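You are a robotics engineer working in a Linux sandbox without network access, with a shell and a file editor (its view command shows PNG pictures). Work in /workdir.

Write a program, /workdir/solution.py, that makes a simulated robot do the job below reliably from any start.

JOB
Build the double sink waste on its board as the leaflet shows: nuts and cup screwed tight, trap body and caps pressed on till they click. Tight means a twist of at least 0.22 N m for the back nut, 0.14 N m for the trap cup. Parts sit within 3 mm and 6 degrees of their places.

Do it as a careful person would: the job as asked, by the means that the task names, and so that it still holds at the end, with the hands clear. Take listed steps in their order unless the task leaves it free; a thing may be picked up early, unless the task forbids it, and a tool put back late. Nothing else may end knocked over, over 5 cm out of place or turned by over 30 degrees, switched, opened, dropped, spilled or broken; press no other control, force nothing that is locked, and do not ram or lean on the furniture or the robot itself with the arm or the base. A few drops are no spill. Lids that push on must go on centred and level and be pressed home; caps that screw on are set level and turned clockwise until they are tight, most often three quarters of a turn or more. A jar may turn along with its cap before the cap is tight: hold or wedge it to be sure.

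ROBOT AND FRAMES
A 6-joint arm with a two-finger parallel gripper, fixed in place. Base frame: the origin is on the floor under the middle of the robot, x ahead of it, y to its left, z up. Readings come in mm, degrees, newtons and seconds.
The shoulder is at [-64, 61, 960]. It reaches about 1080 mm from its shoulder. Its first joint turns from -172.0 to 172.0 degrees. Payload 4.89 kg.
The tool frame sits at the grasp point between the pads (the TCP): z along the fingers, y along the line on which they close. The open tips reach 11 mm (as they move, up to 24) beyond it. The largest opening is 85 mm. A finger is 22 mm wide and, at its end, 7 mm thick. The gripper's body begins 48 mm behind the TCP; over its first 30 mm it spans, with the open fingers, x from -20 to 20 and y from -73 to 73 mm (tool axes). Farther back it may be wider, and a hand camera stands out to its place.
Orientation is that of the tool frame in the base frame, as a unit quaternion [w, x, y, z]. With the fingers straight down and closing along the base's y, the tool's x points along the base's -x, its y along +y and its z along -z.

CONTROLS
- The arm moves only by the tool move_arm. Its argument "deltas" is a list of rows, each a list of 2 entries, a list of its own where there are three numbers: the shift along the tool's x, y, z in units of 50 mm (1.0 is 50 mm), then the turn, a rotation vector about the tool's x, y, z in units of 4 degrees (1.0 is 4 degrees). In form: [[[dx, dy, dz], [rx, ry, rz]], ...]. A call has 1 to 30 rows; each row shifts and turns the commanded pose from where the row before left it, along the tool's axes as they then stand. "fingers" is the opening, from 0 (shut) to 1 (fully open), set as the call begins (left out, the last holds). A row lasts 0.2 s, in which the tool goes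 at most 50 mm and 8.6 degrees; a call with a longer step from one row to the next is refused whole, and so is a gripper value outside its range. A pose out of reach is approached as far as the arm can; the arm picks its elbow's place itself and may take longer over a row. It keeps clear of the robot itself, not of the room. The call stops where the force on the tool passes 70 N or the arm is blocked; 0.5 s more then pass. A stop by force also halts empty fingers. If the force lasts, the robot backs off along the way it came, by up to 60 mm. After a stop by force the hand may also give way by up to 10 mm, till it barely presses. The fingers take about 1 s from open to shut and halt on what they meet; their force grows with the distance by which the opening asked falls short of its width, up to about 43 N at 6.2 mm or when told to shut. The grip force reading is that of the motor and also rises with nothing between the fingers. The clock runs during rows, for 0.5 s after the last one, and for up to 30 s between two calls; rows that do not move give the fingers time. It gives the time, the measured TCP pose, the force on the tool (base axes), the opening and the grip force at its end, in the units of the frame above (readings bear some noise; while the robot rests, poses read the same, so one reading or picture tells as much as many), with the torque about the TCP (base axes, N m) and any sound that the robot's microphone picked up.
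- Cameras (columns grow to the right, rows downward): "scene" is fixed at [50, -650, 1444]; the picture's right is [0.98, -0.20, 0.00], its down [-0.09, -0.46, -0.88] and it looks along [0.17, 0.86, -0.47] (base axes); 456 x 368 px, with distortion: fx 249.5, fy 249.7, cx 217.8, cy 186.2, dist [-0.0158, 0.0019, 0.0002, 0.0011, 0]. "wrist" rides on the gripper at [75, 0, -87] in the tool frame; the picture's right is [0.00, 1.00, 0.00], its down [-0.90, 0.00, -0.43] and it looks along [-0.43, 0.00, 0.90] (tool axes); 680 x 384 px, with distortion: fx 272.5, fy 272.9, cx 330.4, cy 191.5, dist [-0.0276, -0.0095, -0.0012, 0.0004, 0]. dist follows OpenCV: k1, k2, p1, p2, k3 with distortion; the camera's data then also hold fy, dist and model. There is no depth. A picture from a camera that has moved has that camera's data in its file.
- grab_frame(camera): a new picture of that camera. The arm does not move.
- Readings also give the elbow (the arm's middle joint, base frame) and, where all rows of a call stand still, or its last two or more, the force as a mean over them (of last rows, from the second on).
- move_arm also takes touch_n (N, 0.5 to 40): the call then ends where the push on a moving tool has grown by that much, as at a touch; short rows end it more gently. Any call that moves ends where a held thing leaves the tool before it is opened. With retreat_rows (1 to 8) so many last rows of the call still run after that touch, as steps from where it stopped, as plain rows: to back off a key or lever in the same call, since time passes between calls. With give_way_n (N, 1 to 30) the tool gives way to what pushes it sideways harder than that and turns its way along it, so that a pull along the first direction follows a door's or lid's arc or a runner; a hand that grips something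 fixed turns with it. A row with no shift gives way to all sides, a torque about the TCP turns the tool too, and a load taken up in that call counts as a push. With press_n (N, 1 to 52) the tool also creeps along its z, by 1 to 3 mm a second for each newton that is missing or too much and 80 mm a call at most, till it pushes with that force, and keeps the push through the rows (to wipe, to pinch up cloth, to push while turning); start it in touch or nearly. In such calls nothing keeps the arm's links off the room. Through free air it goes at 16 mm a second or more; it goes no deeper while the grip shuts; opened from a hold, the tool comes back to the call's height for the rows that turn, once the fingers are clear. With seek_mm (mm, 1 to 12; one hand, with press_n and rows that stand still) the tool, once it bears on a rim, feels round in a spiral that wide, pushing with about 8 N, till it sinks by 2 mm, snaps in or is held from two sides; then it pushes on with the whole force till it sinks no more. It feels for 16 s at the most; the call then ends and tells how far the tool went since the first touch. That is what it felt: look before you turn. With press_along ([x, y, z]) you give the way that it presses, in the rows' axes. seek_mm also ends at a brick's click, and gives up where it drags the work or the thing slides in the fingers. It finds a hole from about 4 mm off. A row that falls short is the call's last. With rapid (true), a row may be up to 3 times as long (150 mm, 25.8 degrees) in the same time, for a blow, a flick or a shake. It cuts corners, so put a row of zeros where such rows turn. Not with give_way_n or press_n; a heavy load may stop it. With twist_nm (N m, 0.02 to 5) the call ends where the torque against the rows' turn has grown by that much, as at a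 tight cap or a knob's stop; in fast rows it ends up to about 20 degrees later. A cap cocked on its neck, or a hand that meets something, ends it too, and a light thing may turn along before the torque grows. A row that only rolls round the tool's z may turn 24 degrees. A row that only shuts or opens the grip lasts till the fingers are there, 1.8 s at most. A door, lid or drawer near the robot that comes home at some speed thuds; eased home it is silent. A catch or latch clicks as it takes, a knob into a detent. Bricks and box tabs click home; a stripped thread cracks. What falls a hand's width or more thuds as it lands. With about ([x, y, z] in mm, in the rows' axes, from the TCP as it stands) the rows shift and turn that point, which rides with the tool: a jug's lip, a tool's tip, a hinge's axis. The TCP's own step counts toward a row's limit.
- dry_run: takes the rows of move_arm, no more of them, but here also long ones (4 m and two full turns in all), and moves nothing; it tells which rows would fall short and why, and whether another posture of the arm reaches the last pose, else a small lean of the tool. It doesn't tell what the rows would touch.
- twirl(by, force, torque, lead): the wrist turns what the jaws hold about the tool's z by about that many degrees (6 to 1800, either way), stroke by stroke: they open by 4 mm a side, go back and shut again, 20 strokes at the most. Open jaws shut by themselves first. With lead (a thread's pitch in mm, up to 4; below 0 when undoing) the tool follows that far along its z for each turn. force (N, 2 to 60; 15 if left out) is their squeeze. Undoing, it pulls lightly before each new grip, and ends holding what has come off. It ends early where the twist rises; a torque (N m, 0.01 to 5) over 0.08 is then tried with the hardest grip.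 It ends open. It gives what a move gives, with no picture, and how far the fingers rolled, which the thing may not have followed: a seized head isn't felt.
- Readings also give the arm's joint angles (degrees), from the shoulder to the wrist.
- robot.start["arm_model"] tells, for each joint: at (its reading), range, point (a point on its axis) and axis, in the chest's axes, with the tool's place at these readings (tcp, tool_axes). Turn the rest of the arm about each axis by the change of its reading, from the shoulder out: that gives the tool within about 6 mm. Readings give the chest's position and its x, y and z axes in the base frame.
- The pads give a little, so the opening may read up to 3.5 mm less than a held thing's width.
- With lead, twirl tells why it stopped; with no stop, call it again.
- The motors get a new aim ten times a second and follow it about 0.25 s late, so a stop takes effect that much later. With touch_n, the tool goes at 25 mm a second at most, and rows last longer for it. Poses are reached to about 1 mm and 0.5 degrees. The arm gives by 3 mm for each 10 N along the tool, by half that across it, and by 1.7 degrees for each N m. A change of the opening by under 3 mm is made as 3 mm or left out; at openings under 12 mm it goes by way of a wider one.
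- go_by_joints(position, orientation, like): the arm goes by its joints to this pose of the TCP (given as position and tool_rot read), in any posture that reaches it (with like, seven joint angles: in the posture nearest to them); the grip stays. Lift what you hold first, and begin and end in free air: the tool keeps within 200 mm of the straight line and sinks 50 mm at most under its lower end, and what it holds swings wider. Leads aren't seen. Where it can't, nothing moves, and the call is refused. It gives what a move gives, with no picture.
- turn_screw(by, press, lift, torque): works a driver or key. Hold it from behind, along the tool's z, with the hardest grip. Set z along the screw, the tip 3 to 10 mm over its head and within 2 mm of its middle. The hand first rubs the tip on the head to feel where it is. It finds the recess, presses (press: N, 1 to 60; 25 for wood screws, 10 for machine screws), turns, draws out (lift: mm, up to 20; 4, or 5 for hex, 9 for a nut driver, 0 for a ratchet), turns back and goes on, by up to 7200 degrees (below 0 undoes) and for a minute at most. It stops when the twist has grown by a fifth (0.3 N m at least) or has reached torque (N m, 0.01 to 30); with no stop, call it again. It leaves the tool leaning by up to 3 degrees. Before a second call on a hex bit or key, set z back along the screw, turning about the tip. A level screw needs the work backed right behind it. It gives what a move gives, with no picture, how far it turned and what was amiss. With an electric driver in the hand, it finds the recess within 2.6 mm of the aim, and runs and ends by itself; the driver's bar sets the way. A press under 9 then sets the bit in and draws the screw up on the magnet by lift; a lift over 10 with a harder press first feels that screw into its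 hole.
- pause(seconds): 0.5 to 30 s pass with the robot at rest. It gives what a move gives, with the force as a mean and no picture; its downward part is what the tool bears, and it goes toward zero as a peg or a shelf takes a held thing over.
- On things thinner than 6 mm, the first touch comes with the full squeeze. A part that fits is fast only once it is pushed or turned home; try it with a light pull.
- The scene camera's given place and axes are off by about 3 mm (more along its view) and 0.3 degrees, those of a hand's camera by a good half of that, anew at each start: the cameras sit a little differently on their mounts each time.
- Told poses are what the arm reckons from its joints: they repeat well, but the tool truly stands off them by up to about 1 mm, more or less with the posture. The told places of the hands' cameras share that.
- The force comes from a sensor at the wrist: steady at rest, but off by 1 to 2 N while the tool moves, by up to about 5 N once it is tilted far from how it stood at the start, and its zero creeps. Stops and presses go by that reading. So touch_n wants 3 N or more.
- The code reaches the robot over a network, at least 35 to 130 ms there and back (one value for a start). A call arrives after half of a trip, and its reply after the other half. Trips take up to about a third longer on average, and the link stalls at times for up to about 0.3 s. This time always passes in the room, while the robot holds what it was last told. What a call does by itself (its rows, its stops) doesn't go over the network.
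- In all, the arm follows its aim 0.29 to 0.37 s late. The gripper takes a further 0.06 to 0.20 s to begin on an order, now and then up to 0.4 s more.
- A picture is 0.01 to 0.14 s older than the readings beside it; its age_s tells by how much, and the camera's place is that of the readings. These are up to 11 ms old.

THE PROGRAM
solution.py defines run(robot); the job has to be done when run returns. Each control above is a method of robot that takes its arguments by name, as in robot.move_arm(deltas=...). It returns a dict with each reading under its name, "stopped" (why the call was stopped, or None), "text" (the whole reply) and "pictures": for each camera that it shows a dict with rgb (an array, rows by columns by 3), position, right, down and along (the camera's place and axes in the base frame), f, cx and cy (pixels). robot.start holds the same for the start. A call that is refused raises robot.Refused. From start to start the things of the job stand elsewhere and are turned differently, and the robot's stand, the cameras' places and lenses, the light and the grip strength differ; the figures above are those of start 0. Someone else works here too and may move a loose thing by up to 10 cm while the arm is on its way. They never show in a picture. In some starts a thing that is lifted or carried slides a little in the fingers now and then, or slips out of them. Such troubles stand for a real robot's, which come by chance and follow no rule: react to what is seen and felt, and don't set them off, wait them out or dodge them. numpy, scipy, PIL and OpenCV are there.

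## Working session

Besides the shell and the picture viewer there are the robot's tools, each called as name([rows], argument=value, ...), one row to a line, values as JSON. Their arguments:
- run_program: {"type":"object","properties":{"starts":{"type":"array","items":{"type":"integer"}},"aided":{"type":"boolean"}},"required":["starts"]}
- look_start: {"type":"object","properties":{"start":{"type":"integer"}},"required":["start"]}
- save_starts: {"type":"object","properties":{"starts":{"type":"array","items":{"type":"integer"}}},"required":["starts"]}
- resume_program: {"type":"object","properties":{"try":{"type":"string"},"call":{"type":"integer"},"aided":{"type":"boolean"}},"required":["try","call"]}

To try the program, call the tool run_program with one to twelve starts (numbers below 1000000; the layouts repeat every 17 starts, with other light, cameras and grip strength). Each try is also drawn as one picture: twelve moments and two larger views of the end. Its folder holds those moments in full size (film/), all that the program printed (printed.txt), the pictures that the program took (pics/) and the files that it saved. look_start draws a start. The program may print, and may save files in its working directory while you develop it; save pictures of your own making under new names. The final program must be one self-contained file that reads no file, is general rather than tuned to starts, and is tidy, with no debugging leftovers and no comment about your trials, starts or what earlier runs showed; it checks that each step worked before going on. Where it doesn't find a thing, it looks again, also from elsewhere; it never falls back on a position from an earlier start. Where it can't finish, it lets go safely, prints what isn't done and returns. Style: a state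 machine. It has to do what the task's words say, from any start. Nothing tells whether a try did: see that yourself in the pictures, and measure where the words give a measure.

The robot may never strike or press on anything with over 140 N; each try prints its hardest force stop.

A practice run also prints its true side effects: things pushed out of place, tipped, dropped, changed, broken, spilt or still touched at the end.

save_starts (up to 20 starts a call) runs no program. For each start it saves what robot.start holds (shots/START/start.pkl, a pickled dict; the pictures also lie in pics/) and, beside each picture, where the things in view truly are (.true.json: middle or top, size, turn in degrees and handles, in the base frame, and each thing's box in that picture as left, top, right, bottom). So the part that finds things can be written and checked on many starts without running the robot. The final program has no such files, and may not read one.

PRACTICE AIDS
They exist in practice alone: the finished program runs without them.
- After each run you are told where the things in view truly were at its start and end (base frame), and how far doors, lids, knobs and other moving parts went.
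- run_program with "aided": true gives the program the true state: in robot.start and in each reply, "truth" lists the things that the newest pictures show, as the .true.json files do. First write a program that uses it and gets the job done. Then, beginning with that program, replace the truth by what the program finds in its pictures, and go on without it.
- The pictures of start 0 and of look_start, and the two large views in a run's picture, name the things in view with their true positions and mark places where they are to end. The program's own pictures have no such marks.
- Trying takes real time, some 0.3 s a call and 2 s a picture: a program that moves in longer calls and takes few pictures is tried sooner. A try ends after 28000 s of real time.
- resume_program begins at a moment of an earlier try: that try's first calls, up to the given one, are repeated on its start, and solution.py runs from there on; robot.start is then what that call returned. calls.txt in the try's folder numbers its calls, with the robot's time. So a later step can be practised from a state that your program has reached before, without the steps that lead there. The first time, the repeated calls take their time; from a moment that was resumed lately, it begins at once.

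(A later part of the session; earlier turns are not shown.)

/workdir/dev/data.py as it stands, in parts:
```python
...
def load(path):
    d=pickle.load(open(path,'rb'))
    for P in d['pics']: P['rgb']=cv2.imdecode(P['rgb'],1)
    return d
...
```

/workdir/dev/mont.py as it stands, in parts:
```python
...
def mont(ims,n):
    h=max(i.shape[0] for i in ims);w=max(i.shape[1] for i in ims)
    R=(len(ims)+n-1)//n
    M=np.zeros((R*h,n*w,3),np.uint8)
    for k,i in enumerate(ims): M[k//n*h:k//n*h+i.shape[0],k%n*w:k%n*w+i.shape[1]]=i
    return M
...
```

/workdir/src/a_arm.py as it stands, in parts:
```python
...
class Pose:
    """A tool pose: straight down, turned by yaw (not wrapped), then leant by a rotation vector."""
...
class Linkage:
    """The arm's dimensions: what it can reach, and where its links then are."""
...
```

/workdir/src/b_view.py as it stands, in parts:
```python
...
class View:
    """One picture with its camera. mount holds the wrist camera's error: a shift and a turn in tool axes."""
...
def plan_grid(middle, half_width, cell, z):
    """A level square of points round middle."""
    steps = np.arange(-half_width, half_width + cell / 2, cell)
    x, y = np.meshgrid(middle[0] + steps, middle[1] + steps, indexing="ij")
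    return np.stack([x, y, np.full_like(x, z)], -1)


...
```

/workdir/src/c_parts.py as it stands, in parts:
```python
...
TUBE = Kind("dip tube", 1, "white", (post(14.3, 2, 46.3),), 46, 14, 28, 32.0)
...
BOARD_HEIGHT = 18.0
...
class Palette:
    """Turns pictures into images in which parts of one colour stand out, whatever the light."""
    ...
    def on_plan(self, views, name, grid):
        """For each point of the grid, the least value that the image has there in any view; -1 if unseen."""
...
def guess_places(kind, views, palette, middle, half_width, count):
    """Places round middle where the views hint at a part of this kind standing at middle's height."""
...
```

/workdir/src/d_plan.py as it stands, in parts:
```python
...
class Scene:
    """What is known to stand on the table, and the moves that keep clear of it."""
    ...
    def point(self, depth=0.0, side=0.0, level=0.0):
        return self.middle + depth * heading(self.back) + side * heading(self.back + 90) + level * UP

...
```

```bash
cd /workdir && sed -n 1,90p runs/028_start51/trace.txt | cut -c1-200
```

```text
== find_board  
   1    0.9 n1  [613.6, -81.3, 1100.3] y0.0 l0.1 F [0.  0.3 0. ] Mz -0.01 g 85.1 {'gap': 85.0}  
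   2    4.0 n11 [730.0, 263.1, 1100.0] y21.4 l0.0 F [-0.1 -0.5  0.4] Mz 0.0 g 85.1   
   3 PIC 0 
   4    6.1 n4  [660.2, 399.5, 1099.6] y0.0 l0.2 F [0.1 0.  0.1] Mz 0.01 g 85.1   
   5    7.8 n5  [660.6, 399.5, 901.7] y0.0 l0.3 F [0.3 0.  0. ] Mz 0.02 g 85.1   
   6 PIC 1 
   7   10.1 n3  [660.5, 508.7, 861.5] y0.0 l0.0 F [0.  0.1 0. ] Mz 0.0 g 85.1   
   8 PIC 2 
   9   13.9 n15 [660.7, 508.9, 861.7] y-119.9 l0.1 F [-0.2  0.2  0.2] Mz 0.0 g 85.1   
  10 PIC 3 
  11   16.7 n5  [660.0, 290.9, 860.6] y-119.7 l0.2 F [ 0.  -0.1  0.2] Mz 0.01 g 85.1   
  12 PIC 4 
  13   21.5 n15 [659.6, 289.5, 860.9] y-0.1 l0.1 F [0.1 0.4 0. ] Mz 0.01 g 85.1   
  14 PIC 5 
  15   25.6 n16 [659.6, 289.6, 860.8] y120.0 l0.3 F [-0.1  0.1  0. ] Mz -0.01 g 85.1   
  16 PIC 6 
  17   27.4 n5  [659.6, 509.9, 861.3] y119.9 l0.3 F [-0.1 -0.2  0.4] Mz 0.0 g 85.1   
  18 PIC 7 
  19   31.3 n15 [659.7, 509.5, 861.4] y0.0 l0.1 F [-0.1 -0.2 -0.1] Mz 0.0 g 85.1   
  20 PIC 8 
  21   36.3 n12 [659.3, 510.1, 861.5] y90.2 l0.0 F [ 0.3 -0.5  0. ] Mz -0.01 g 26.3 {'gap': 26}  
  22   38.6 n8  [659.9, 509.6, 824.4] y90.0 l0.0 F [-0.3 -0.1  0.3] Mz 0.02 g 26.3 {'touch_n': 5}  
   lower slack [0.05, -0.14, -0.08] err [0.54, -0.32, -0.51] False
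  23   40.7 n6  [659.5, 510.5, 818.6] y90.0 l0.2 F [-0.3  0.1  0.8] Mz 0.02 g 26.3 {'touch_n': 4} row 6: TOUCH 
   lower slack [-0.39, 0.14, 0.34] err [0.14, 0.58, 3.69] True
   -> feel_top 794.31 
  24   42.8 n7  [658.8, 510.3, 1099.3] y90.0 l0.3 F [-0.2 -0.2 -0.3] Mz 0.0 g 84.8 {'gap': 85.0}  
== survey  
  25   45.9 n11 [577.2, 33.7, 1100.1] y3.7 l0.0 F [-0.1  0.6 -0.2] Mz 0.01 g 84.8 {'gap': 85.0}  
  26   47.0 n2  [580.3, 34.3, 1015.3] y3.7 l0.1 F [ 0.  -0.3 -0.2] Mz 0.02 g 84.8   
  27   47.9 n1  [579.9, 34.3, 1015.3] y3.7 l0.2 F [-0.1 -0.4  0.4] Mz 0.02 g 84.8   
  28 PIC 9 
  29   49.9 n6  [493.0, 289.6, 1014.6] y33.4 l0.2 F [-0.3 -0.2 -0.1] Mz 0.01 g 84.8   
  30 PIC 10 
  31   52.8 n6  [292.5, 466.3, 1014.1] y63.5 l0.2 F [ 0.  -0.1  0. ] Mz 0.0 g 84.8   
  32 PIC 11 
  33   55.9 n6  [440.7, 680.6, 1014.8] y60.6 l10.0 F [-0.3  0.1 -0.5] Mz 0.01 g 84.8   
  34 PIC 12 
  35   58.0 n6  [632.4, 528.3, 1015.4] y42.9 l10.0 F [-0.5  0.4 -0.3] Mz 0.0 g 84.8   
  36 PIC 13 
  37   60.9 n6  [767.8, 327.2, 1015.9] y24.8 l10.0 F [-0.9  0.1 -0.2] Mz -0.01 g 84.8   
  38 PIC 14 
  39   62.9 n6  [834.3, 90.3, 1014.7] y6.6 l10.1 F [-0.6  0.   0.1] Mz 0.0 g 84.8   
  40 PIC 15 
  41   78.7 n8  [772.8, 420.6, 1014.3] y-14.5 l0.2 F [ 0.1 -0.4  0. ] Mz 0.01 g 84.8 {'gap': 85.0}  
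  42   80.0 n3  [773.9, 420.2, 911.4] y-14.5 l0.1 F [-0.1  0.   0.1] Mz 0.02 g 84.8   
  43 PIC 16 
  44   83.3 n12 [773.8, 420.3, 911.0] y75.6 l0.2 F [ 0.2  0.2 -0.1] Mz 0.0 g 84.8 {'gap': 85.0}  
  45 PIC 17 
   fit twin pipe [773.5 420.9 719.3] yaw 80.5 share 0.90
  46   93.1 n10 [712.1, 613.9, 910.5] y-1.6 l0.2 F [ 0.2 -0.4  0.4] Mz 0.01 g 84.8 {'gap': 85.0}  
  47   94.0 n1  [716.7, 618.3, 887.2] y-1.6 l0.3 F [-0.3 -0.4  0. ] Mz 0.0 g 84.8   
  48 PIC 18 
  49   97.2 n12 [716.6, 618.2, 886.6] y88.5 l0.2 F [ 0.2 -0.1  0.3] Mz 0.02 g 84.8 {'gap': 85.0}  
  50 PIC 19 
   fit trap body [746.3 647.9 719.3] yaw -75.7 share 0.96
  51  108.9 n16 [672.0, 141.0, 887.7] y-31.9 l0.3 F [0. 0. 0.] Mz 0.0 g 84.8 {'gap': 85.0}  
  52  109.8 n1  [671.9, 141.2, 865.4] y-31.9 l0.1 F [0.2 0.  0. ] Mz 0.01 g 84.8   
  53 PIC 20 
  54  113.1 n12 [671.8, 141.3, 865.4] y58.2 l0.1 F [0.5 0.  0.4] Mz 0.03 g 84.8 {'gap': 85.0}  
  55 PIC 21 
   fit dip tube [672.  142.  719.3] yaw 0.0 share 0.33
== choose  
== pick trap body [746.3 647.9 719.3]
  56  124.2 n24 [744.8, 644.7, 865.4] y-131.8 l9.9 F [ 0.   0.1 -0.5] Mz 0.03 g 62.7 {'gap': 63.0}  
  57  125.1 n1  [744.9, 644.4, 832.4] y-131.8 l9.8 F [-0.4  0.1 -0.7] Mz 0.03 g 62.7   
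  58 PIC 22 [751.0, 634.0, 754.0] z[720.0, 788.0] tilt 0 yaw -166.0
   fit trap body [746.4 648.3 719.3] yaw -75.6 share 1.00
   -> locate 0.44 [746.4 648.3 719.3]
  59  128.0 n1  [745.0, 644.6, 822.3] y-131.8 l9.9 F [-0.7  0.2 -0.5] Mz 0.02 g 62.7   
  60  129.7 n5  [743.2, 645.2, 801.3] y-131.8 l9.8 F [-0.7  0.3 -0.6] Mz -0.01 g 62.7 {'touch_n': 7.0}  
   lower slack [-0.92, 0.66, -0.06] err [-0.65, -0.22, 0.07] False
  61 PIC 23 [751.0, 634.0, 754.0] z[720.0, 788.0] tilt 0 yaw -166.0
   fit trap body [746.6 648.6 719.3] yaw -75.9 share 1.00
   -> locate 0.37 [746.6 648.6 719.3]
  62  133.1 n2  [743.1, 645.4, 801.7] y-131.8 l9.9 F [-0.5  0.3 -0.2] Mz 0.01 g 50.1 {'gap': 0}  
  63  134.3 n2  [743.4, 645.6, 827.0] y-131.8 l9.9 F [-0.3  0.4 -1.3] Mz -0.01 g 50.1   
== set_aside trap body [746.3 648.9 719.3]
  64  137.0 n3  [743.3, 645.6, 890.7] y-131.8 l9.8 F [-0.1  0.3 -1.2] Mz -0.01 g 50.1   
  65  139.4 n8  [651.3, 423.4, 890.0] y-146.4 l9.6 F [-0.3  0.  -0.8] Mz -0.01 g 50.1   
  66  142.8 n9  [759.5, 204.0, 889.6] y-161.1 l9.9 F [-0.3  0.4 -0.8] Mz 0.0 g 50.1   
  67  144.1 n3  [763.9, 203.6, 843.0] y-161.3 l11.2 F [ 0.3 -3.5 50.8] Mz 0.0 g 50.1   
  68 PIC 24 [764.0, 192.0, 799.0] z[763.0, 834.0] tilt 4 yaw 165.0
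   INHAND trap body tool xyz [ 0.5 -1.2 -4.3] tilt 4 yaw 0.4
  69  145.5 n17 [762.3, 203.6, 843.5] y-161.3 l11.3 F [-1.7 -0.5  3.6] Mz 0.03 g 50.1 {'touch_n': 5} row 4: TOUCH 
   lower slack [-3.97, -0.21, -26.3] err [2.37, 0.21, 47.8] True
  70  147.9 n2  [762.2, 203.7, 843.5] y-161.3 l11.4 F [-0.6  0.2 -0.3] Mz 0.01 g 61.3 {'gap': 61.0}  
  71  149.4 n4  [762.6, 201.5, 889.9] y-161.3 l11.4 F [-0.4  0.3 -0.5] Mz -0.01 g 61.3   
== choose trap body [766.8 205.1 719.3]
```

```bash
cd /workdir && cat dev/mont.py; ls runs/028_start51 runs/028_start51/film; grep -n -A14 "== screw" runs/028_start53/trace.txt | cut -c1-170 | head -120
```

```text
import sys,cv2,numpy as np
# mont.py out ncols scale files...
def mont(ims,n):
    h=max(i.shape[0] for i in ims);w=max(i.shape[1] for i in ims)
    R=(len(ims)+n-1)//n
    M=np.zeros((R*h,n*w,3),np.uint8)
    for k,i in enumerate(ims): M[k//n*h:k//n*h+i.shape[0],k%n*w:k%n*w+i.shape[1]]=i
    return M
if __name__=='__main__':
    out,n,sc=sys.argv[1],int(sys.argv[2]),float(sys.argv[3])
    fl=[f for f in sys.argv[4:] if f!='-r']
    ims=[cv2.resize(cv2.imread(f),None,fx=sc,fy=sc,interpolation=cv2.INTER_CUBIC if sc>1 else cv2.INTER_AREA) for f in fl]
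    if '-r' in sys.argv: ims=[i[::-1,::-1].copy() for i in ims]
    for i,f in zip(ims,fl): cv2.putText(i,f.split('/')[-1][:-4],(5,15),0,0.5,(0,255,255),1)
    cv2.imwrite(out,mont(ims,n))
runs/028_start51:
calls.txt
film
film.png
log.pkl
pics
printed.txt
solution.py
trace.txt

runs/028_start51/film:
00_0s.png
01_27s.png
02_56s.png
03_109s.png
04_157s.png
05_198s.png
06_239s.png
07_303s.png
08_379s.png
09_475s.png
10_588s.png
11_698s.png
180:== screw back nut [530.4 210.7 719.8]
181- 124  222.2 n2  [661.0, 190.6, 781.2] y28.7 l0.1 F [-0.1  0.2 -0. ] Mz 0.01 g 68.4 {'gap': 68.5}  
182- 125  224.2 n7  [659.8, 190.6, 775.3] y165.5 l0.2 F [0.  0.1 0.1] Mz 0.0 g 68.4   
183- 126  225.8 n2  [659.8, 190.1, 775.4] y165.4 l0.3 F [ 0.2 -0.2  0.1] Mz 0.0 g 57.6 {'gap': 0}  
184- 127  234.0 n30 [659.8, 189.8, 773.6] y-69.9 l0.4 F [-1.2  0.   4.6] Mz 0.05 g 57.6 {'press_n': 4, 'twist_nm': 0.12}  
185- 128  236.1 n7  [659.6, 189.8, 773.2] y-125.0 l0.3 F [ 2.1 -0.8  1.1] Mz 0.01 g 57.6 {'press_n': 4, 'twist_nm': 0.12}  
186- 129  237.9 n2  [659.6, 189.9, 773.2] y-125.0 l0.3 F [ 0.  -0.2  0.1] Mz -0.01 g 68.4 {'gap': 68.5}  
187- 130  241.6 n15 [659.7, 190.3, 775.0] y165.2 l0.1 F [ 0.3 -0.1 -0.3] Mz -0.01 g 68.4   
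188- 131  243.0 n2  [659.7, 190.0, 775.3] y165.3 l0.3 F [ 0.4 -0.5 -0.1] Mz -0.03 g 57.2 {'gap': 0}  
189- 132  252.9 n30 [660.1, 190.0, 773.8] y-69.8 l0.1 F [-0.4 -0.1  3.2] Mz 0.04 g 57.2 {'press_n': 4, 'twist_nm': 0.12}  
190- 133  254.9 n7  [660.0, 190.0, 773.5] y-124.9 l0.1 F [-0.1 -0.2  3.6] Mz 0.04 g 57.2 {'press_n': 4, 'twist_nm': 0.12}  
191- 134  256.2 n2  [659.7, 189.8, 772.3] y-124.9 l0.1 F [0.3 0.1 0.6] Mz 0.01 g 68.4 {'gap': 68.5}  
192- 135  259.8 n15 [660.0, 190.3, 775.1] y165.1 l0.0 F [ 0.3 -0.3 -0.4] Mz 0.0 g 68.4   
193- 136  261.8 n2  [659.9, 190.2, 775.5] y165.1 l0.1 F [ 0.3 -0.1  0.1] Mz 0.0 g 57.6 {'gap': 0}  
194- 137  269.2 n30 [659.9, 189.9, 773.9] y-70.0 l0.2 F [-0.1 -0.2  2.9] Mz 0.03 g 57.6 {'press_n': 4, 'twist_nm': 0.12}  
--
239:== screw back nut [511.7 463.6 719.8]
240- 168  325.2 n2  [659.6, 409.9, 780.7] y43.7 l0.0 F [0.2 0.2 0.3] Mz -0.01 g 69.2 {'gap': 68.5}  
241- 169  327.5 n8  [659.7, 410.1, 775.5] y184.2 l0.3 F [ 0.4 -0.3  0. ] Mz 0.01 g 69.2   
242- 170  328.9 n2  [659.7, 410.2, 775.7] y184.1 l0.2 F [ 0.5 -0.3  0.2] Mz 0.0 g 57.6 {'gap': 0}  
243- 171  335.5 n30 [660.0, 410.0, 774.3] y-51.2 l0.1 F [-0.6 -0.3  4.8] Mz 0.05 g 57.6 {'press_n': 4, 'twist_nm': 0.12}  
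244- 172  337.5 n7  [659.8, 410.0, 774.0] y-106.2 l0.2 F [-0.2 -0.2  3.6] Mz 0.04 g 57.6 {'press_n': 4, 'twist_nm': 0.12}  
245- 173  338.9 n2  [659.8, 409.9, 772.8] y-106.2 l0.2 F [ 0.  -0.   1.2] Mz 0.01 g 68.4 {'gap': 68.5}  
246- 174  342.8 n15 [660.1, 410.0, 775.6] y183.8 l0.3 F [ 0.2 -0.3 -0.4] Mz 0.0 g 68.4   
247- 175  344.8 n2  [660.2, 409.9, 775.8] y183.9 l0.3 F [-0.1 -0.2 -0.1] Mz -0.02 g 57.6 {'gap': 0}  
248- 176  353.0 n30 [659.6, 410.4, 774.6] y-51.3 l0.3 F [ 0.4 -1.   4.9] Mz 0.03 g 57.6 {'press_n': 4, 'twist_nm': 0.12}  
249- 177  355.0 n7  [660.0, 410.5, 774.2] y-106.3 l0.3 F [-0.3 -0.4  4. ] Mz 0.03 g 57.6 {'press_n': 4, 'twist_nm': 0.12}  
250- 178  356.9 n2  [659.9, 410.6, 774.2] y-106.4 l0.3 F [ 0.1 -0.3 -0.2] Mz 0.0 g 68.8 {'gap': 68.5}  
251- 179  360.6 n15 [660.4, 410.3, 775.8] y183.6 l0.3 F [-0.3  0.2 -0.6] Mz -0.02 g 68.8   
252- 180  362.6 n2  [660.4, 410.1, 776.1] y183.7 l0.3 F [-0.1 -0.1 -0.6] Mz -0.02 g 58.0 {'gap': 0}  
253- 181  369.6 n30 [659.8, 410.2, 774.5] y-51.4 l0.3 F [-0.1 -0.9  4.2] Mz 0.02 g 58.0 {'press_n': 4, 'twist_nm': 0.12}  
--
609:== screw trap cup [667.8 -79.6 719.8]
610- 418  715.8 n2  [660.3, 300.1, 953.3] y-10.3 l0.3 F [-0.6  0.1 -0.7] Mz 0.02 g 70.0 {'gap': 69.3}  
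611- 419  718.5 n10 [659.6, 300.1, 946.7] y175.1 l0.0 F [-0.2  0.  -0.2] Mz -0.02 g 70.0   
612- 420  720.5 n2  [659.5, 300.1, 946.8] y175.1 l0.0 F [-0.5  0.1 -0.1] Mz -0.01 g 58.4 {'gap': 0}  
613- 421  727.5 n30 [659.9, 299.4, 945.3] y-59.9 l0.0 F [-1.6 -0.8  5.7] Mz 0.02 g 58.4 {'press_n': 4, 'twist_nm': 0.12}  
614- 422  729.5 n7  [659.6, 299.7, 944.9] y-115.1 l0.1 F [-1.6 -0.6  4.1] Mz 0.02 g 58.4 {'press_n': 4, 'twist_nm': 0.12}  
615- 423  731.1 n2  [659.5, 299.7, 945.0] y-115.1 l0.1 F [-0.6 -0.2 -0.3] Mz -0.01 g 69.2 {'gap': 69.3}  
616- 424  734.8 n15 [659.6, 299.5, 947.5] y175.3 l0.3 F [-0.5  0.2 -0.7] Mz -0.02 g 69.2   
617- 425  736.8 n2  [659.5, 299.4, 947.8] y175.0 l0.3 F [-0.4  0.1 -0.4] Mz -0.01 g 58.0 {'gap': 0}  
618- 426  743.4 n30 [659.6, 299.2, 946.1] y-60.3 l0.1 F [-1.2 -0.1  3.9] Mz 0.02 g 58.0 {'press_n': 4, 'twist_nm': 0.12}  
619- 427  745.4 n7  [659.6, 299.2, 945.7] y-115.0 l0.1 F [-1.8 -0.1  4. ] Mz 0.01 g 58.0 {'press_n': 4, 'twist_nm': 0.12}  
620- 428  747.0 n2  [659.5, 299.3, 945.8] y-115.1 l0.1 F [-0.8 -0.  -0.6] Mz -0.01 g 69.2 {'gap': 69.3}  
621- 429  750.7 n15 [659.4, 300.1, 948.0] y175.1 l0.3 F [-0.6  0.2 -0.7] Mz -0.02 g 69.2   
622- 430  752.7 n2  [659.4, 300.1, 948.3] y175.0 l0.2 F [-0.6  0.3 -0.5] Mz -0.03 g 58.0 {'gap': 0}  
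623- 431  760.1 n30 [660.1, 299.3, 946.9] y-60.2 l0.2 F [-1.3 -0.2  3.7] Mz 0.05 g 58.0 {'press_n': 4, 'twist_nm': 0.12}  
```

```bash
cd /workdir && cat >> dev/data.py <<'E'
def runviews(run):
    d=load(f'/workdir/runs/{run}/log.pkl')
    for P in d['pics']: P['view']=View(P,Pose(P['at'],P['yaw'],P['lean']),P['gap'],d['mount'])
    d['scene']=Scene(Linkage(d['model']),d['tops']); s=d['scene']
    d['pal']=Palette(d['pics'][0]['view'],np.array([s.point(0, side, BOARD_HEIGHT) for side in range(-45, 46, 3)]))
    return d
E
cat > /tmp/t1.py <<'E'
import sys; sys.path.insert(0,'/workdir/dev')
from data import *
d=runviews('028_start51'); s=d['scene']; pal=d['pal']
V=[P['view'] for P in d['pics'][9:16]]+[d['pics'][0]['view']]
T={}
for P in d['pics'][:16]:
    for t in P['truth'] or []: T[(t['name'],tuple(np.round(np.array(t['centre'])/10)))]=t
for t in T.values(): print(t['name'],t['centre'])
grid=plan_grid(s.middle,560,1.5,s.table+24)
pl=pal.on_plan(V,'white area',grid)
a=(np.clip(pl,0,1)*255).astype(np.uint8)
a=cv2.cvtColor(a,cv2.COLOR_GRAY2BGR); a[pl<0]=(80,0,0)
for g in guess_places(TUBE,V,pal,s.middle,560,40)[:25]:
    i=((g.foot-grid[0,0])/1.5)[:2]; cv2.circle(a,(int(i[1]),int(i[0])),9,(0,0,255),1)
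    print(g.foot)
cv2.imwrite('/tmp/a.png',a[::-1,::-1])
cv2.imwrite('/tmp/b.png',mont([v.rgb[::-1,::-1,::-1].astype(np.uint8) for v in V],2))
E
export OMP_NUM_THREADS=1 OPENBLAS_NUM_THREADS=1; python /tmp/t1.py
```

```text
twin pipe [774.0, 421.0, 766.0]
gasket [577.0, 579.0, 724.0]
seal ring [516.0, 422.0, 724.0]
gasket [548.0, 332.0, 724.0]
seal ring [528.0, 249.0, 724.0]
dip tube [745.0, 224.0, 743.0]
back nut [597.0, 719.0, 727.0]
blanking cap [572.0, 500.0, 729.0]
back nut [592.0, 93.0, 727.0]
blanking cap [672.0, 143.0, 729.0]
trap body [751.0, 634.0, 754.0]
trap cup [830.0, 121.0, 744.0]
leaflet [934.0, 400.0, 853.0]
[669.45 142.36 719.31]
[1209.45  767.36  719.31]
[764.45 614.86 719.31]
[1201.95  749.86  719.31]
[111.95 504.86 719.31]
[846.95 362.36 719.31]
[781.95 417.36 719.31]
[571.95 494.86 719.31]
[571.95 497.36 719.31]
[569.45 497.36 719.31]
[569.45 494.86 719.31]
[774.45 374.86 719.31]
[791.95 462.36 719.31]
[771.95 672.36 719.31]
[776.95 389.86 719.31]
[771.95 359.86 719.31]
[111.95 947.36 719.31]
[1206.95 -147.64  719.31]
[1206.95  947.36  719.31]
[1036.95 -147.64  719.31]
[844.45 202.36 719.31]
[351.95 609.86 719.31]
[419.45 767.36 719.31]
[279.45 529.86 719.31]
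[869.45 234.86 719.31]
```

View /tmp/a.png

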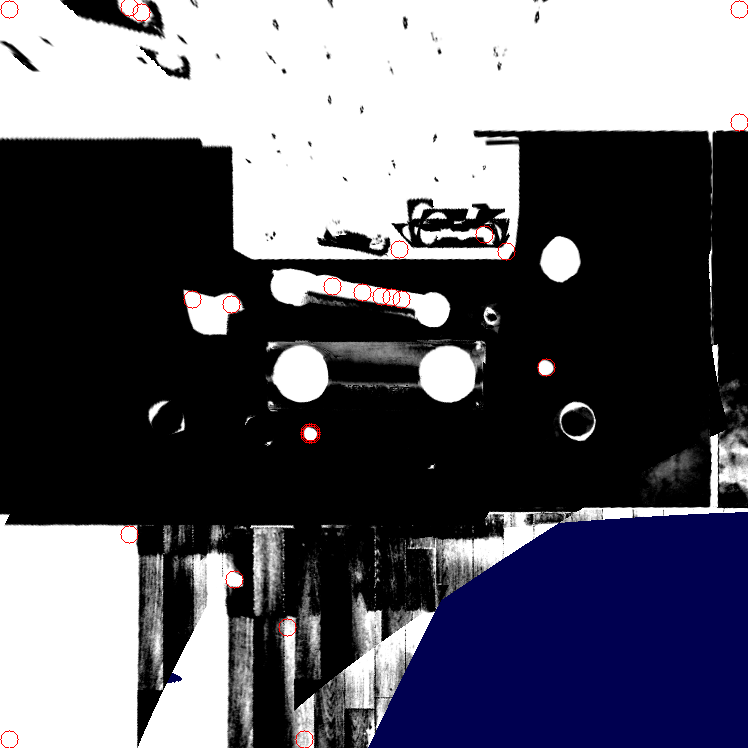

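View /tmp/b.png

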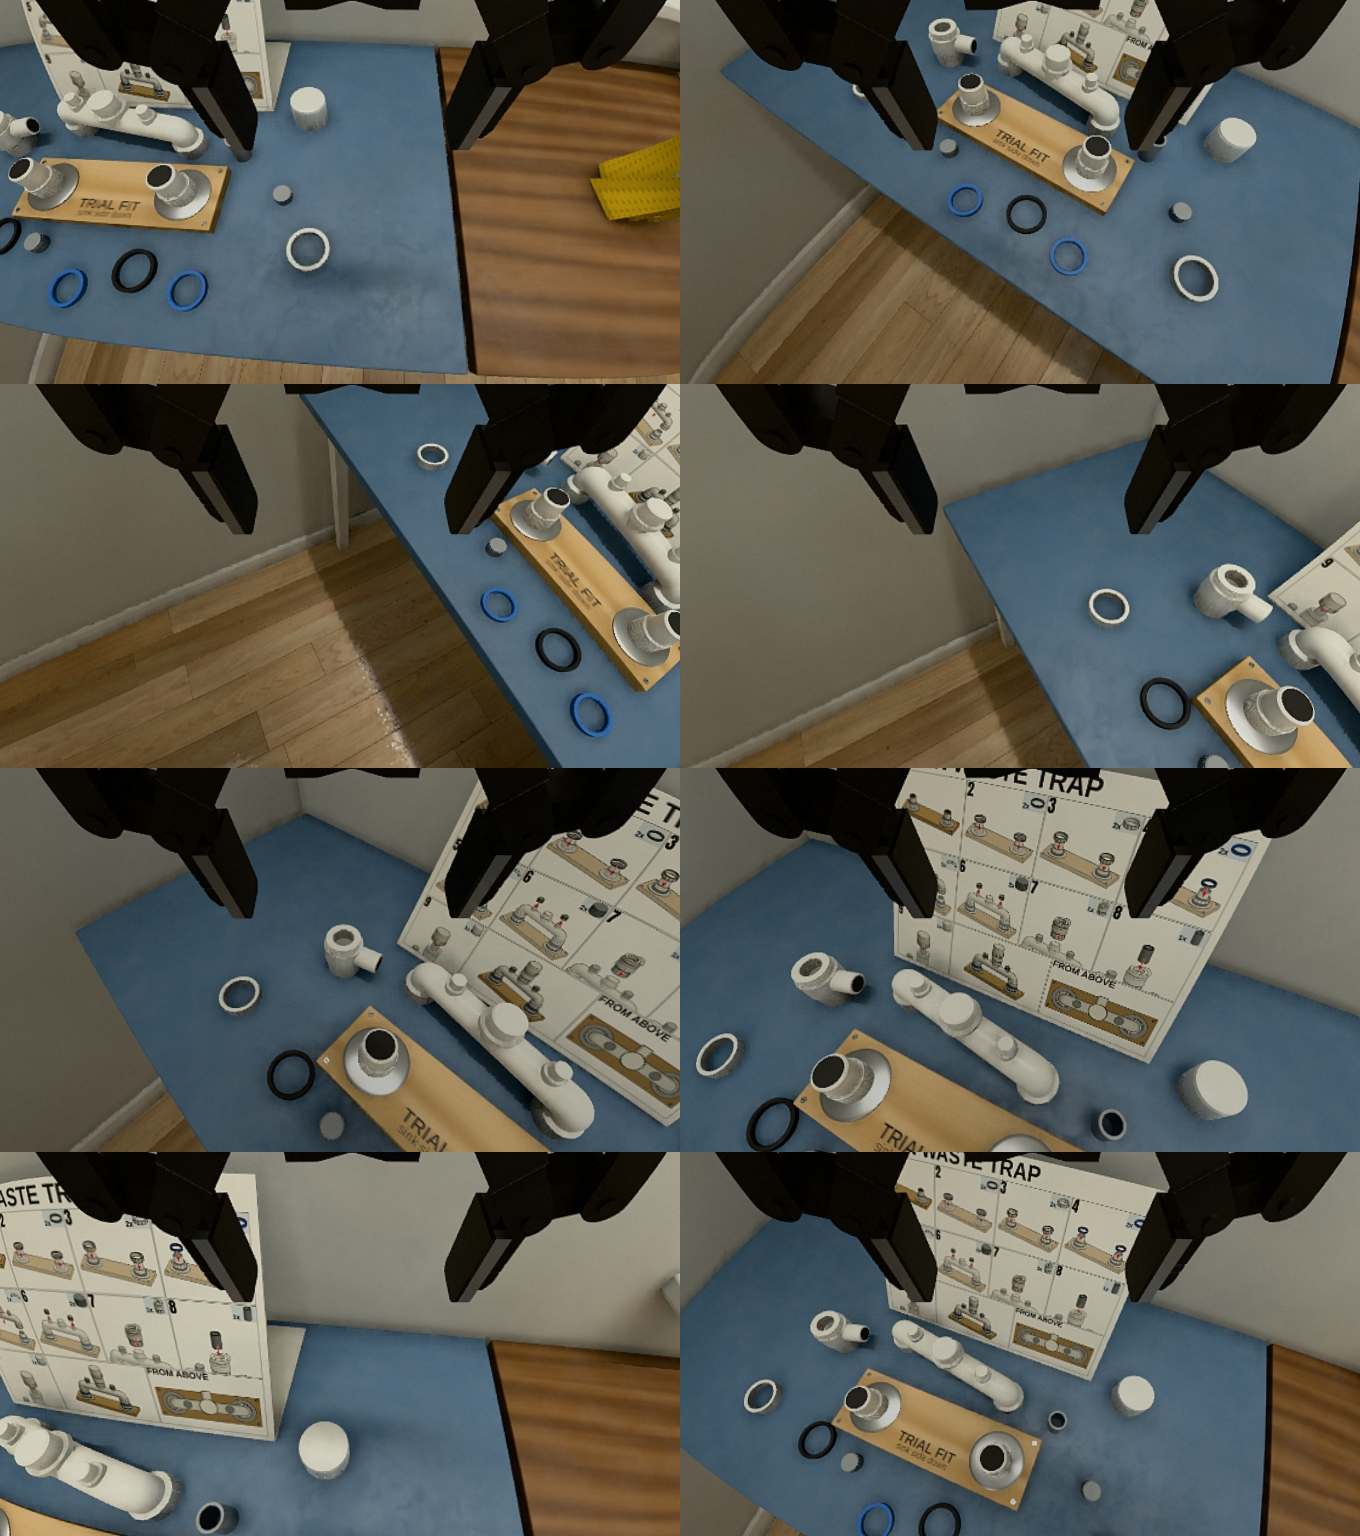

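```bash
cd /workdir && sed -n '195,238p;256,290p;624,660p' runs/028_start53/trace.txt | cut -c1-190
```

```text
 138  271.2 n7  [659.8, 189.8, 773.5] y-125.0 l0.2 F [-0.5 -0.3  5.2] Mz 0.02 g 57.6 {'press_n': 4, 'twist_nm': 0.12}  
 139  272.9 n2  [659.8, 189.8, 773.5] y-125.0 l0.3 F [ 0.6 -0.3 -0.2] Mz 0.0 g 68.4 {'gap': 68.5}  
 140  276.7 n15 [659.6, 189.9, 777.3] y164.8 l0.3 F [ 0.  -0.3 -0.5] Mz -0.02 g 68.4   
 141  278.9 n2  [659.8, 189.9, 776.3] y164.8 l0.4 F [ 0.3 -0.1 -0.2] Mz -0.03 g 58.0 {'gap': 0}  
 142  285.7 n21 [660.0, 189.9, 775.3] y4.8 l0.5 F [-0.7  0.8  5.3] Mz 0.02 g 58.0 {'press_n': 4, 'twist_nm': 0.12}  
 143  291.6 n30 [660.1, 189.8, 774.9] y-45.5 l0.5 F [-0.6 -0.1  2.1] Mz -0.14 g 58.0 {'press_n': 4, 'twist_nm': 0.12} row 27: the torque grew by the amount asked 
 144  292.4 n1  [660.1, 189.8, 774.9] y-46.7 l0.6 F [ 0.  -0.1  0. ] Mz 0.19 g 58.0   
 145  293.2 n1  [660.1, 189.8, 774.9] y-48.3 l0.6 F [-1.9 -0.7  1.4] Mz 0.28 g 58.0   
 146  294.0 n1  [660.1, 189.8, 774.9] y-50.4 l0.5 F [-1.8 -1.1  0.4] Mz 0.39 g 58.0   
 147  294.9 n1  [660.1, 189.8, 774.8] y-52.4 l0.5 F [-3.3 -1.   3.6] Mz 0.45 g 58.0   
 148  295.7 n1  [660.2, 189.9, 774.6] y-54.1 l0.5 F [ 1.4 -0.1 -0.1] Mz 0.62 g 58.0   
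 149  297.1 n2  [660.2, 189.9, 774.6] y-55.0 l0.6 F [ 0.2 -0.1  0. ] Mz -0.02 g 68.8 {'gap': 69.0}  
 150  298.1 n2  [659.9, 190.1, 797.5] y-55.0 l0.5 F [ 0.1 -0.1 -0.8] Mz -0.02 g 68.8   
== check back nut [530.4 210.7 719.8]
 151  299.5 n1  [659.7, 190.0, 797.4] y-55.1 l0.2 F [ 0.3 -0.1 -1.1] Mz 0.0 g 50.0 {'gap': 50}  
 152  300.5 n2  [659.7, 189.8, 792.0] y-55.1 l0.2 F [0.2 0.1 0.3] Mz 0.02 g 50.0 {'touch_n': 5}  
   lower slack [-0.1, 0.09, 0.14] err [0.13, -0.31, 0.95] False
 153  302.2 n6  [658.6, 190.8, 785.7] y-55.1 l0.2 F [-0.1  0.1  0.7] Mz 0.02 g 50.0 {'touch_n': 4} row 6: TOUCH 
   lower slack [-0.18, 0.31, -0.65] err [-0.97, 0.69, 4.65] True
   -> feel_top 764.46 
 154  303.5 n3  [659.0, 190.4, 829.5] y-55.1 l0.2 F [ 0.2  0.1 -0.6] Mz -0.01 g 50.0   
== choose back nut [530.4 210.7 719.8]
== pick back nut [511.3 463.2 719.8]
 155  307.8 n13 [510.1, 463.3, 830.3] y43.8 l0.3 F [ 0.3 -0.5 -0.6] Mz -0.03 g 70.8 {'gap': 71.0}  
 156  308.8 n2  [510.7, 463.7, 776.8] y43.7 l0.1 F [0.2 0.1 0.3] Mz 0.0 g 70.8   
 157 PIC 34 [512.0, 464.0, 727.0] z[720.0, 735.0] tilt 0 yaw 163.0 | [660.0, 190.0, 757.0] z[750.0, 765.0] tilt 0 yaw -95.0
   fit back nut [511.4 463.7 719.8] yaw -0.0 share 0.97
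   -> locate 0.55 [511.4 463.7 719.8]
 158  309.8 n1  [511.0, 463.7, 766.7] y43.7 l0.1 F [ 0.3 -0.1  0.1] Mz 0.01 g 70.8   
 159  311.6 n6  [511.9, 463.5, 743.5] y43.7 l0.1 F [0.3 0.  0.2] Mz 0.01 g 70.8 {'touch_n': 6.0}  
   lower slack [0.36, 0.02, -0.16] err [0.45, -0.22, 0.01] False
 160 PIC 35 [512.0, 464.0, 727.0] z[720.0, 735.0] tilt 0 yaw 163.0 | [660.0, 190.0, 757.0] z[750.0, 765.0] tilt 0 yaw -95.0
   fit back nut [511.4 464.  719.8] yaw -0.0 share 0.92
   -> locate 0.24 [511.4 464.  719.8]
 161  314.2 n2  [511.7, 463.6, 743.8] y43.7 l0.0 F [-0.1  0.  -0.1] Mz 0.0 g 58.0 {'gap': 0}  
 162  315.2 n2  [511.2, 463.4, 769.1] y43.7 l0.0 F [ 0.  -0.1 -0.6] Mz -0.05 g 58.0   
== put_on back nut [511.7 463.6 719.8]
 163  316.7 n3  [511.6, 463.8, 839.0] y43.7 l0.1 F [ 0.3  0.  -1. ] Mz 0.01 g 58.0   
 164  318.5 n6  [659.7, 410.5, 838.6] y43.7 l0.1 F [-0.2  0.  -0.4] Mz 0.0 g 58.0   
 165  319.5 n2  [659.6, 410.6, 828.3] y43.7 l0.1 F [-0.1 -0.3 -0.1] Mz 0.0 g 58.0   
 166 PIC 36 [660.0, 411.0, 812.0] z[804.0, 819.0] tilt 0 yaw 163.0 | [660.0, 190.0, 757.0] z[750.0, 765.0] tilt 0 yaw -95.0
   INHAND back nut tool xyz [-0.5  0.  -0.2] tilt 0 yaw 
 167  324.0 n19 [659.6, 409.9, 780.7] y43.7 l0.0 F [0.4 0.1 0.5] Mz -0.02 g 58.0 {'touch_n': 5} row 19: TOUCH 
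   lower slack [0.03, -0.41, 0.4] err [-0.03, -0.19, 4.4] True
 184  376.9 n15 [659.6, 410.3, 775.3] y183.7 l0.3 F [-0.3 -0.7 -0.8] Mz 0.01 g 68.8   
 185  378.9 n2  [659.6, 410.1, 775.4] y183.7 l0.3 F [ 0.2 -0.4 -0.6] Mz 0.01 g 58.4 {'gap': 0}  
 186  383.5 n20 [660.3, 410.3, 774.5] y23.5 l0.0 F [-1.  -0.2  3.4] Mz 0.05 g 58.4 {'press_n': 4, 'twist_nm': 0.12}  
 187  389.5 n30 [660.2, 409.9, 774.2] y-27.1 l0.1 F [-2.1 -1.7  2.5] Mz -0.19 g 58.4 {'press_n': 4, 'twist_nm': 0.12} row 27: the torque grew by the amount asked 
 188  390.3 n1  [660.2, 409.9, 774.2] y-28.1 l0.1 F [-2.1 -2.5  2.3] Mz 0.14 g 58.4   
 189  391.1 n1  [660.2, 409.9, 774.1] y-30.0 l0.2 F [-1.  -1.1  1.5] Mz 0.24 g 58.4   
 190  391.9 n1  [660.3, 409.9, 774.1] y-31.7 l0.2 F [-1.8 -1.5  1. ] Mz 0.38 g 58.4   
 191  392.8 n1  [660.2, 409.9, 774.0] y-33.7 l0.3 F [ 0.7 -0.4 -0.1] Mz 0.55 g 58.4   
 192  394.2 n2  [660.2, 409.9, 774.0] y-34.9 l0.2 F [-0.  -0.2 -0.5] Mz 0.0 g 69.2 {'gap': 69.0}  
 193  395.2 n2  [660.3, 409.9, 797.0] y-34.9 l0.2 F [ 0.3 -0.3 -1.3] Mz -0.03 g 69.2   
== check back nut [511.7 463.6 719.8]
 194  396.6 n1  [659.4, 410.3, 796.8] y-34.9 l0.2 F [-0.2 -0.4 -1. ] Mz -0.02 g 50.0 {'gap': 50}  
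 195  397.6 n2  [660.0, 409.8, 791.2] y-34.9 l0.2 F [ 0.1 -0.2  0. ] Mz -0.02 g 50.0 {'touch_n': 5}  
   lower slack [0.21, -0.15, 0.16] err [0.34, -0.31, 0.15] False
 196  399.3 n6  [659.8, 410.5, 785.6] y-34.4 l0.3 F [-0.1 -0.5  0.1] Mz 0.0 g 50.0 {'touch_n': 4} row 6: TOUCH 
   lower slack [-0.11, 0.12, 0.01] err [0.14, 0.39, 4.55] True
   -> feel_top 764.36 
 197  400.5 n3  [659.4, 410.0, 829.8] y-34.4 l0.2 F [ 0.  -0.2 -0.8] Mz -0.01 g 50.0   
== choose back nut [511.7 463.6 719.8]
== pick seal ring [571.5  92.5 719.8]
 198  403.6 n8  [572.6, 91.8, 829.6] y5.4 l0.4 F [-0.4  0.3 -0.2] Mz -0.01 g 65.2 {'gap': 64.5}  
 199  404.6 n2  [571.9, 92.4, 769.7] y5.3 l0.4 F [ 0.2 -0.6 -0.4] Mz 0.01 g 65.2   
 200 PIC 37 [569.0, 547.0, 724.0] z[720.0, 728.0] tilt 0 yaw -173.0 | [572.0, 93.0, 724.0] z[720.0, 728.0] tilt 0 yaw -67.0
   fit seal ring [572.5  92.9 719.8] yaw 0.0 share 0.88
   -> locate 1.09 [572.5  92.9 719.8]
 201  405.6 n1  [573.8, 92.8, 760.4] y5.3 l0.3 F [ 0.1 -0.4 -0.6] Mz -0.01 g 65.2   
 202  407.0 n4  [572.3, 92.8, 743.2] y5.3 l0.3 F [-0.1  0.3  0.1] Mz -0.01 g 65.2 {'touch_n': 6.0}  
   lower slack [-1.07, 0.09, 0.37] err [-0.17, -0.11, 0.34] False
 203 PIC 38 [569.0, 547.0, 724.0] z[720.0, 728.0] tilt 0 yaw -173.0 | [572.0, 93.0, 724.0] z[720.0, 728.0] tilt 0 yaw -67.0
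   fit seal ring [572.1  93.2 719.8] yaw 0.0 share 0.78
   -> locate 0.43 [572.1  93.2 719.8]
 204  408.8 n2  [572.3, 92.7, 743.4] y5.3 l0.3 F [-0.1  0.1  0.1] Mz -0.01 g 51.6 {'gap': 0}  
 205  409.8 n2  [571.4, 93.4, 767.9] y5.3 l0.0 F [-0.2 -0.2 -0.5] Mz -0.02 g 51.6   
== put_on seal ring [572.2  92.6 719.8]
 206  411.1 n3  [571.6, 93.1, 838.6] y5.3 l0.2 F [ 0.  -0.4 -0.8] Mz -0.01 g 51.6   
 432  762.1 n7  [660.0, 299.3, 946.6] y-115.3 l0.3 F [-1.   0.   3.4] Mz 0.01 g 58.0 {'press_n': 4, 'twist_nm': 0.12}  
 433  763.7 n2  [659.9, 299.3, 946.6] y-115.3 l0.3 F [-0.3  0.3 -0.4] Mz -0.02 g 70.0 {'gap': 69.3}  
 434  767.4 n15 [660.0, 299.4, 947.3] y175.0 l0.2 F [-0.6  0.6 -0.6] Mz -0.02 g 70.0   
 435  769.4 n2  [659.8, 299.7, 947.8] y175.0 l0.2 F [-0.4  0.5 -0.5] Mz -0.02 g 57.6 {'gap': 0}  
 436  774.0 n20 [659.7, 299.5, 946.5] y14.8 l0.1 F [-0.9 -0.4  3.7] Mz 0.01 g 57.6 {'press_n': 4, 'twist_nm': 0.12}  
 437  778.2 n30 [659.7, 299.5, 946.3] y-14.5 l0.2 F [ 0.   0.2 -0.4] Mz -0.07 g 57.6 {'press_n': 4, 'twist_nm': 0.12} row 16: the torque grew by the amount asked 
 438  779.0 n1  [659.8, 299.6, 946.3] y-16.1 l0.2 F [ 0.1  0.1 -0.2] Mz 0.11 g 57.6   
 439  779.8 n1  [659.8, 299.6, 946.3] y-17.9 l0.2 F [-0.4 -0.3 -0.5] Mz 0.12 g 57.6   
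 440  780.6 n1  [659.8, 299.6, 946.3] y-20.1 l0.2 F [-0.3  0.3 -0.5] Mz 0.15 g 57.6   
 441  781.5 n1  [659.8, 299.6, 946.2] y-22.1 l0.2 F [-0.4 -0.1 -0.4] Mz 0.18 g 57.6   
 442  782.3 n1  [659.8, 299.6, 946.2] y-23.9 l0.2 F [-0.3  0.3 -0.6] Mz 0.2 g 57.6   
 443  783.1 n1  [659.8, 299.6, 946.2] y-26.2 l0.2 F [-0.6  0.  -1. ] Mz 0.2 g 57.6   
 444  784.0 n1  [659.8, 299.6, 946.2] y-27.8 l0.2 F [-0.6  0.5 -0.6] Mz 0.22 g 57.6   
 445  784.8 n1  [659.8, 299.6, 946.2] y-30.1 l0.2 F [-0.5  0.1 -0.7] Mz 0.21 g 57.6   
 446  785.6 n1  [659.8, 299.6, 946.2] y-32.0 l0.2 F [-0.6 -0.2 -0.7] Mz 0.23 g 57.6   
 447  786.4 n1  [659.8, 299.6, 946.2] y-33.9 l0.2 F [-0.6 -0.3 -0.5] Mz 0.24 g 57.6   
 448  787.2 n1  [659.8, 299.6, 946.2] y-35.2 l0.3 F [-0.5  0.  -0.4] Mz 0.63 g 57.6   
 449  788.5 n2  [659.8, 299.6, 946.2] y-36.4 l0.2 F [-0.5  0.3 -0.4] Mz -0.01 g 69.6 {'gap': 69.8}  
 450  789.7 n3  [659.4, 299.7, 982.2] y-36.4 l0.2 F [-0.1  0.  -1.2] Mz -0.01 g 69.6   
== check trap cup [667.8 -79.6 719.8]
 451  791.0 n1  [659.4, 299.7, 982.1] y-36.4 l0.1 F [-0.1  0.  -1. ] Mz -0.02 g 19.6 {'gap': 20}  
 452  792.1 n2  [659.8, 300.7, 981.0] y-36.4 l0.1 F [-0.4  0.4 -0.6] Mz -0.01 g 19.6 {'touch_n': 5}  
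   lower slack [0.17, 0.33, 0.08] err [0.19, 0.59, 0.56] False
 453  793.8 n6  [659.8, 300.2, 975.6] y-35.7 l0.4 F [-0.5  0.3  0. ] Mz 0.02 g 19.6 {'touch_n': 4} row 6: TOUCH 
   lower slack [-0.01, -0.21, -0.38] err [0.19, 0.09, 5.16] True
   -> feel_top 950.97 
 454  794.7 n1  [659.9, 300.2, 990.4] y-35.7 l0.3 F [-0.4  0.2 -0.7] Mz -0.03 g 19.6   
== choose trap cup [667.8 -79.6 719.8]
== finish  
 455  795.7 n2  [659.7, 300.3, 1059.6] y-35.7 l0.3 F [-0.6  0.2 -1.3] Mz -0.02 g 19.6   
```

```bash
cd /workdir && cat runs/030_start19/trace.txt | cut -c1-190 | tail -40; sed -n '/^def boot/,$p' solution.py | tail -40
```

```text
   1  196.9 n1  [661.2, 409.2, 830.0] y52.1 l0.2 F [ 0.1  0.  -0.2] Mz 0.02 g 43.3 {'gap': 43}  
   TRUE gasket [660.0, 412.0, 764.0] tilt 19 yaw -89.0 [751.0, 777.0] [58.0, 58.0, 8.0] ff None
   2  199.8 n11 [661.5, 409.3, 797.2] y52.1 l0.2 F [ 0.  -0.3 -0.6] Mz 0.0 g 43.3 {'touch_n': 3} row 10: TOUCH 
   TRUE gasket [660.0, 411.0, 763.0] tilt 15 yaw -88.0 [750.0, 776.0] [58.0, 58.0, 8.0] ff None
   3  202.1 n7  [660.5, 409.6, 790.0] y12.1 l0.3 F [ 0.4 -0.3 -0.7] Mz 0.03 g 43.3 {'press_n': 6}  
   TRUE gasket [660.0, 410.0, 746.0] tilt 0 yaw -89.0 [742.0, 750.0] [58.0, 58.0, 8.0] ff None
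   4  204.4 n7  [661.1, 409.5, 787.7] y-28.0 l0.4 F [-2.3  2.8  6.5] Mz 0.08 g 44.1 {'press_n': 6}  
   TRUE gasket [660.0, 410.0, 746.0] tilt 0 yaw -89.0 [742.0, 750.0] [58.0, 58.0, 8.0] ff None
   5  206.7 n7  [660.9, 409.0, 787.8] y-67.8 l0.3 F [-0.4 -0.5  3.6] Mz 0.12 g 44.1 {'press_n': 6}  
   TRUE gasket [660.0, 410.0, 746.0] tilt 0 yaw -89.0 [742.0, 750.0] [58.0, 58.0, 8.0] ff None
   6  209.6 n7  [660.9, 407.9, 789.0] y-107.7 l0.7 F [-1.7 -4.9  6.4] Mz 0.16 g 43.7 {'press_n': 6}  
   TRUE gasket [660.0, 410.0, 746.0] tilt 0 yaw -89.0 [742.0, 750.0] [58.0, 58.0, 8.0] ff None
   7  210.7 n1  [661.5, 408.7, 830.4] y-107.7 l0.4 F [ 0.2 -0.6 -0.7] Mz 0.0 g 42.9   
   TRUE gasket [660.0, 410.0, 746.0] tilt 0 yaw -89.0 [742.0, 750.0] [58.0, 58.0, 8.0] ff None
def boot(robot,run):
    d=pickle.load(open(f'/workdir/runs/{run}/log.pkl','rb')) if 0 else pickle.loads(MODEL)
    for k,v in d.items(): robot.start.setdefault(k,v)
    return Arm(robot)
def tell(a,name,near):
    o=a.robot.grab_frame(camera='wrist'); c=[t for t in o['truth'] if t['name']==name]
    if not c: tr('   TRUE none'); return None
    t=min(c,key=lambda t:apart(t['centre'],near)); tr('   TRUE',name,t['centre'],'tilt',t['tilt'],'yaw',t['yaw'],t['foot_top_z'],t.get('size'),'ff',o.get('finger_force')); return t
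def run(robot):
    a=boot(robot,''); T=720
    W=min([np.array(w,float) for w in ([661.0,409.6,0],[709.8,460.0,0])],key=lambda w:apart(w,a.pose.at))
    def P(z,yaw): return Pose(at_height(W,z),yaw)
    yaw=a.pose.yaw
    a.move(P(830,yaw),gap=43); tell(a,'gasket',W)
    a.move(P(T+44+tip_reach(43),yaw),step=4,touch_n=3); tell(a,'gasket',W)
    for k in range(4):
        a.move(a.aim.moved(turn=-40),press_n=6,turn=6); t=tell(a,'gasket',W)
    a.move(P(830,a.aim.yaw)); tell(a,'gasket',W)
```

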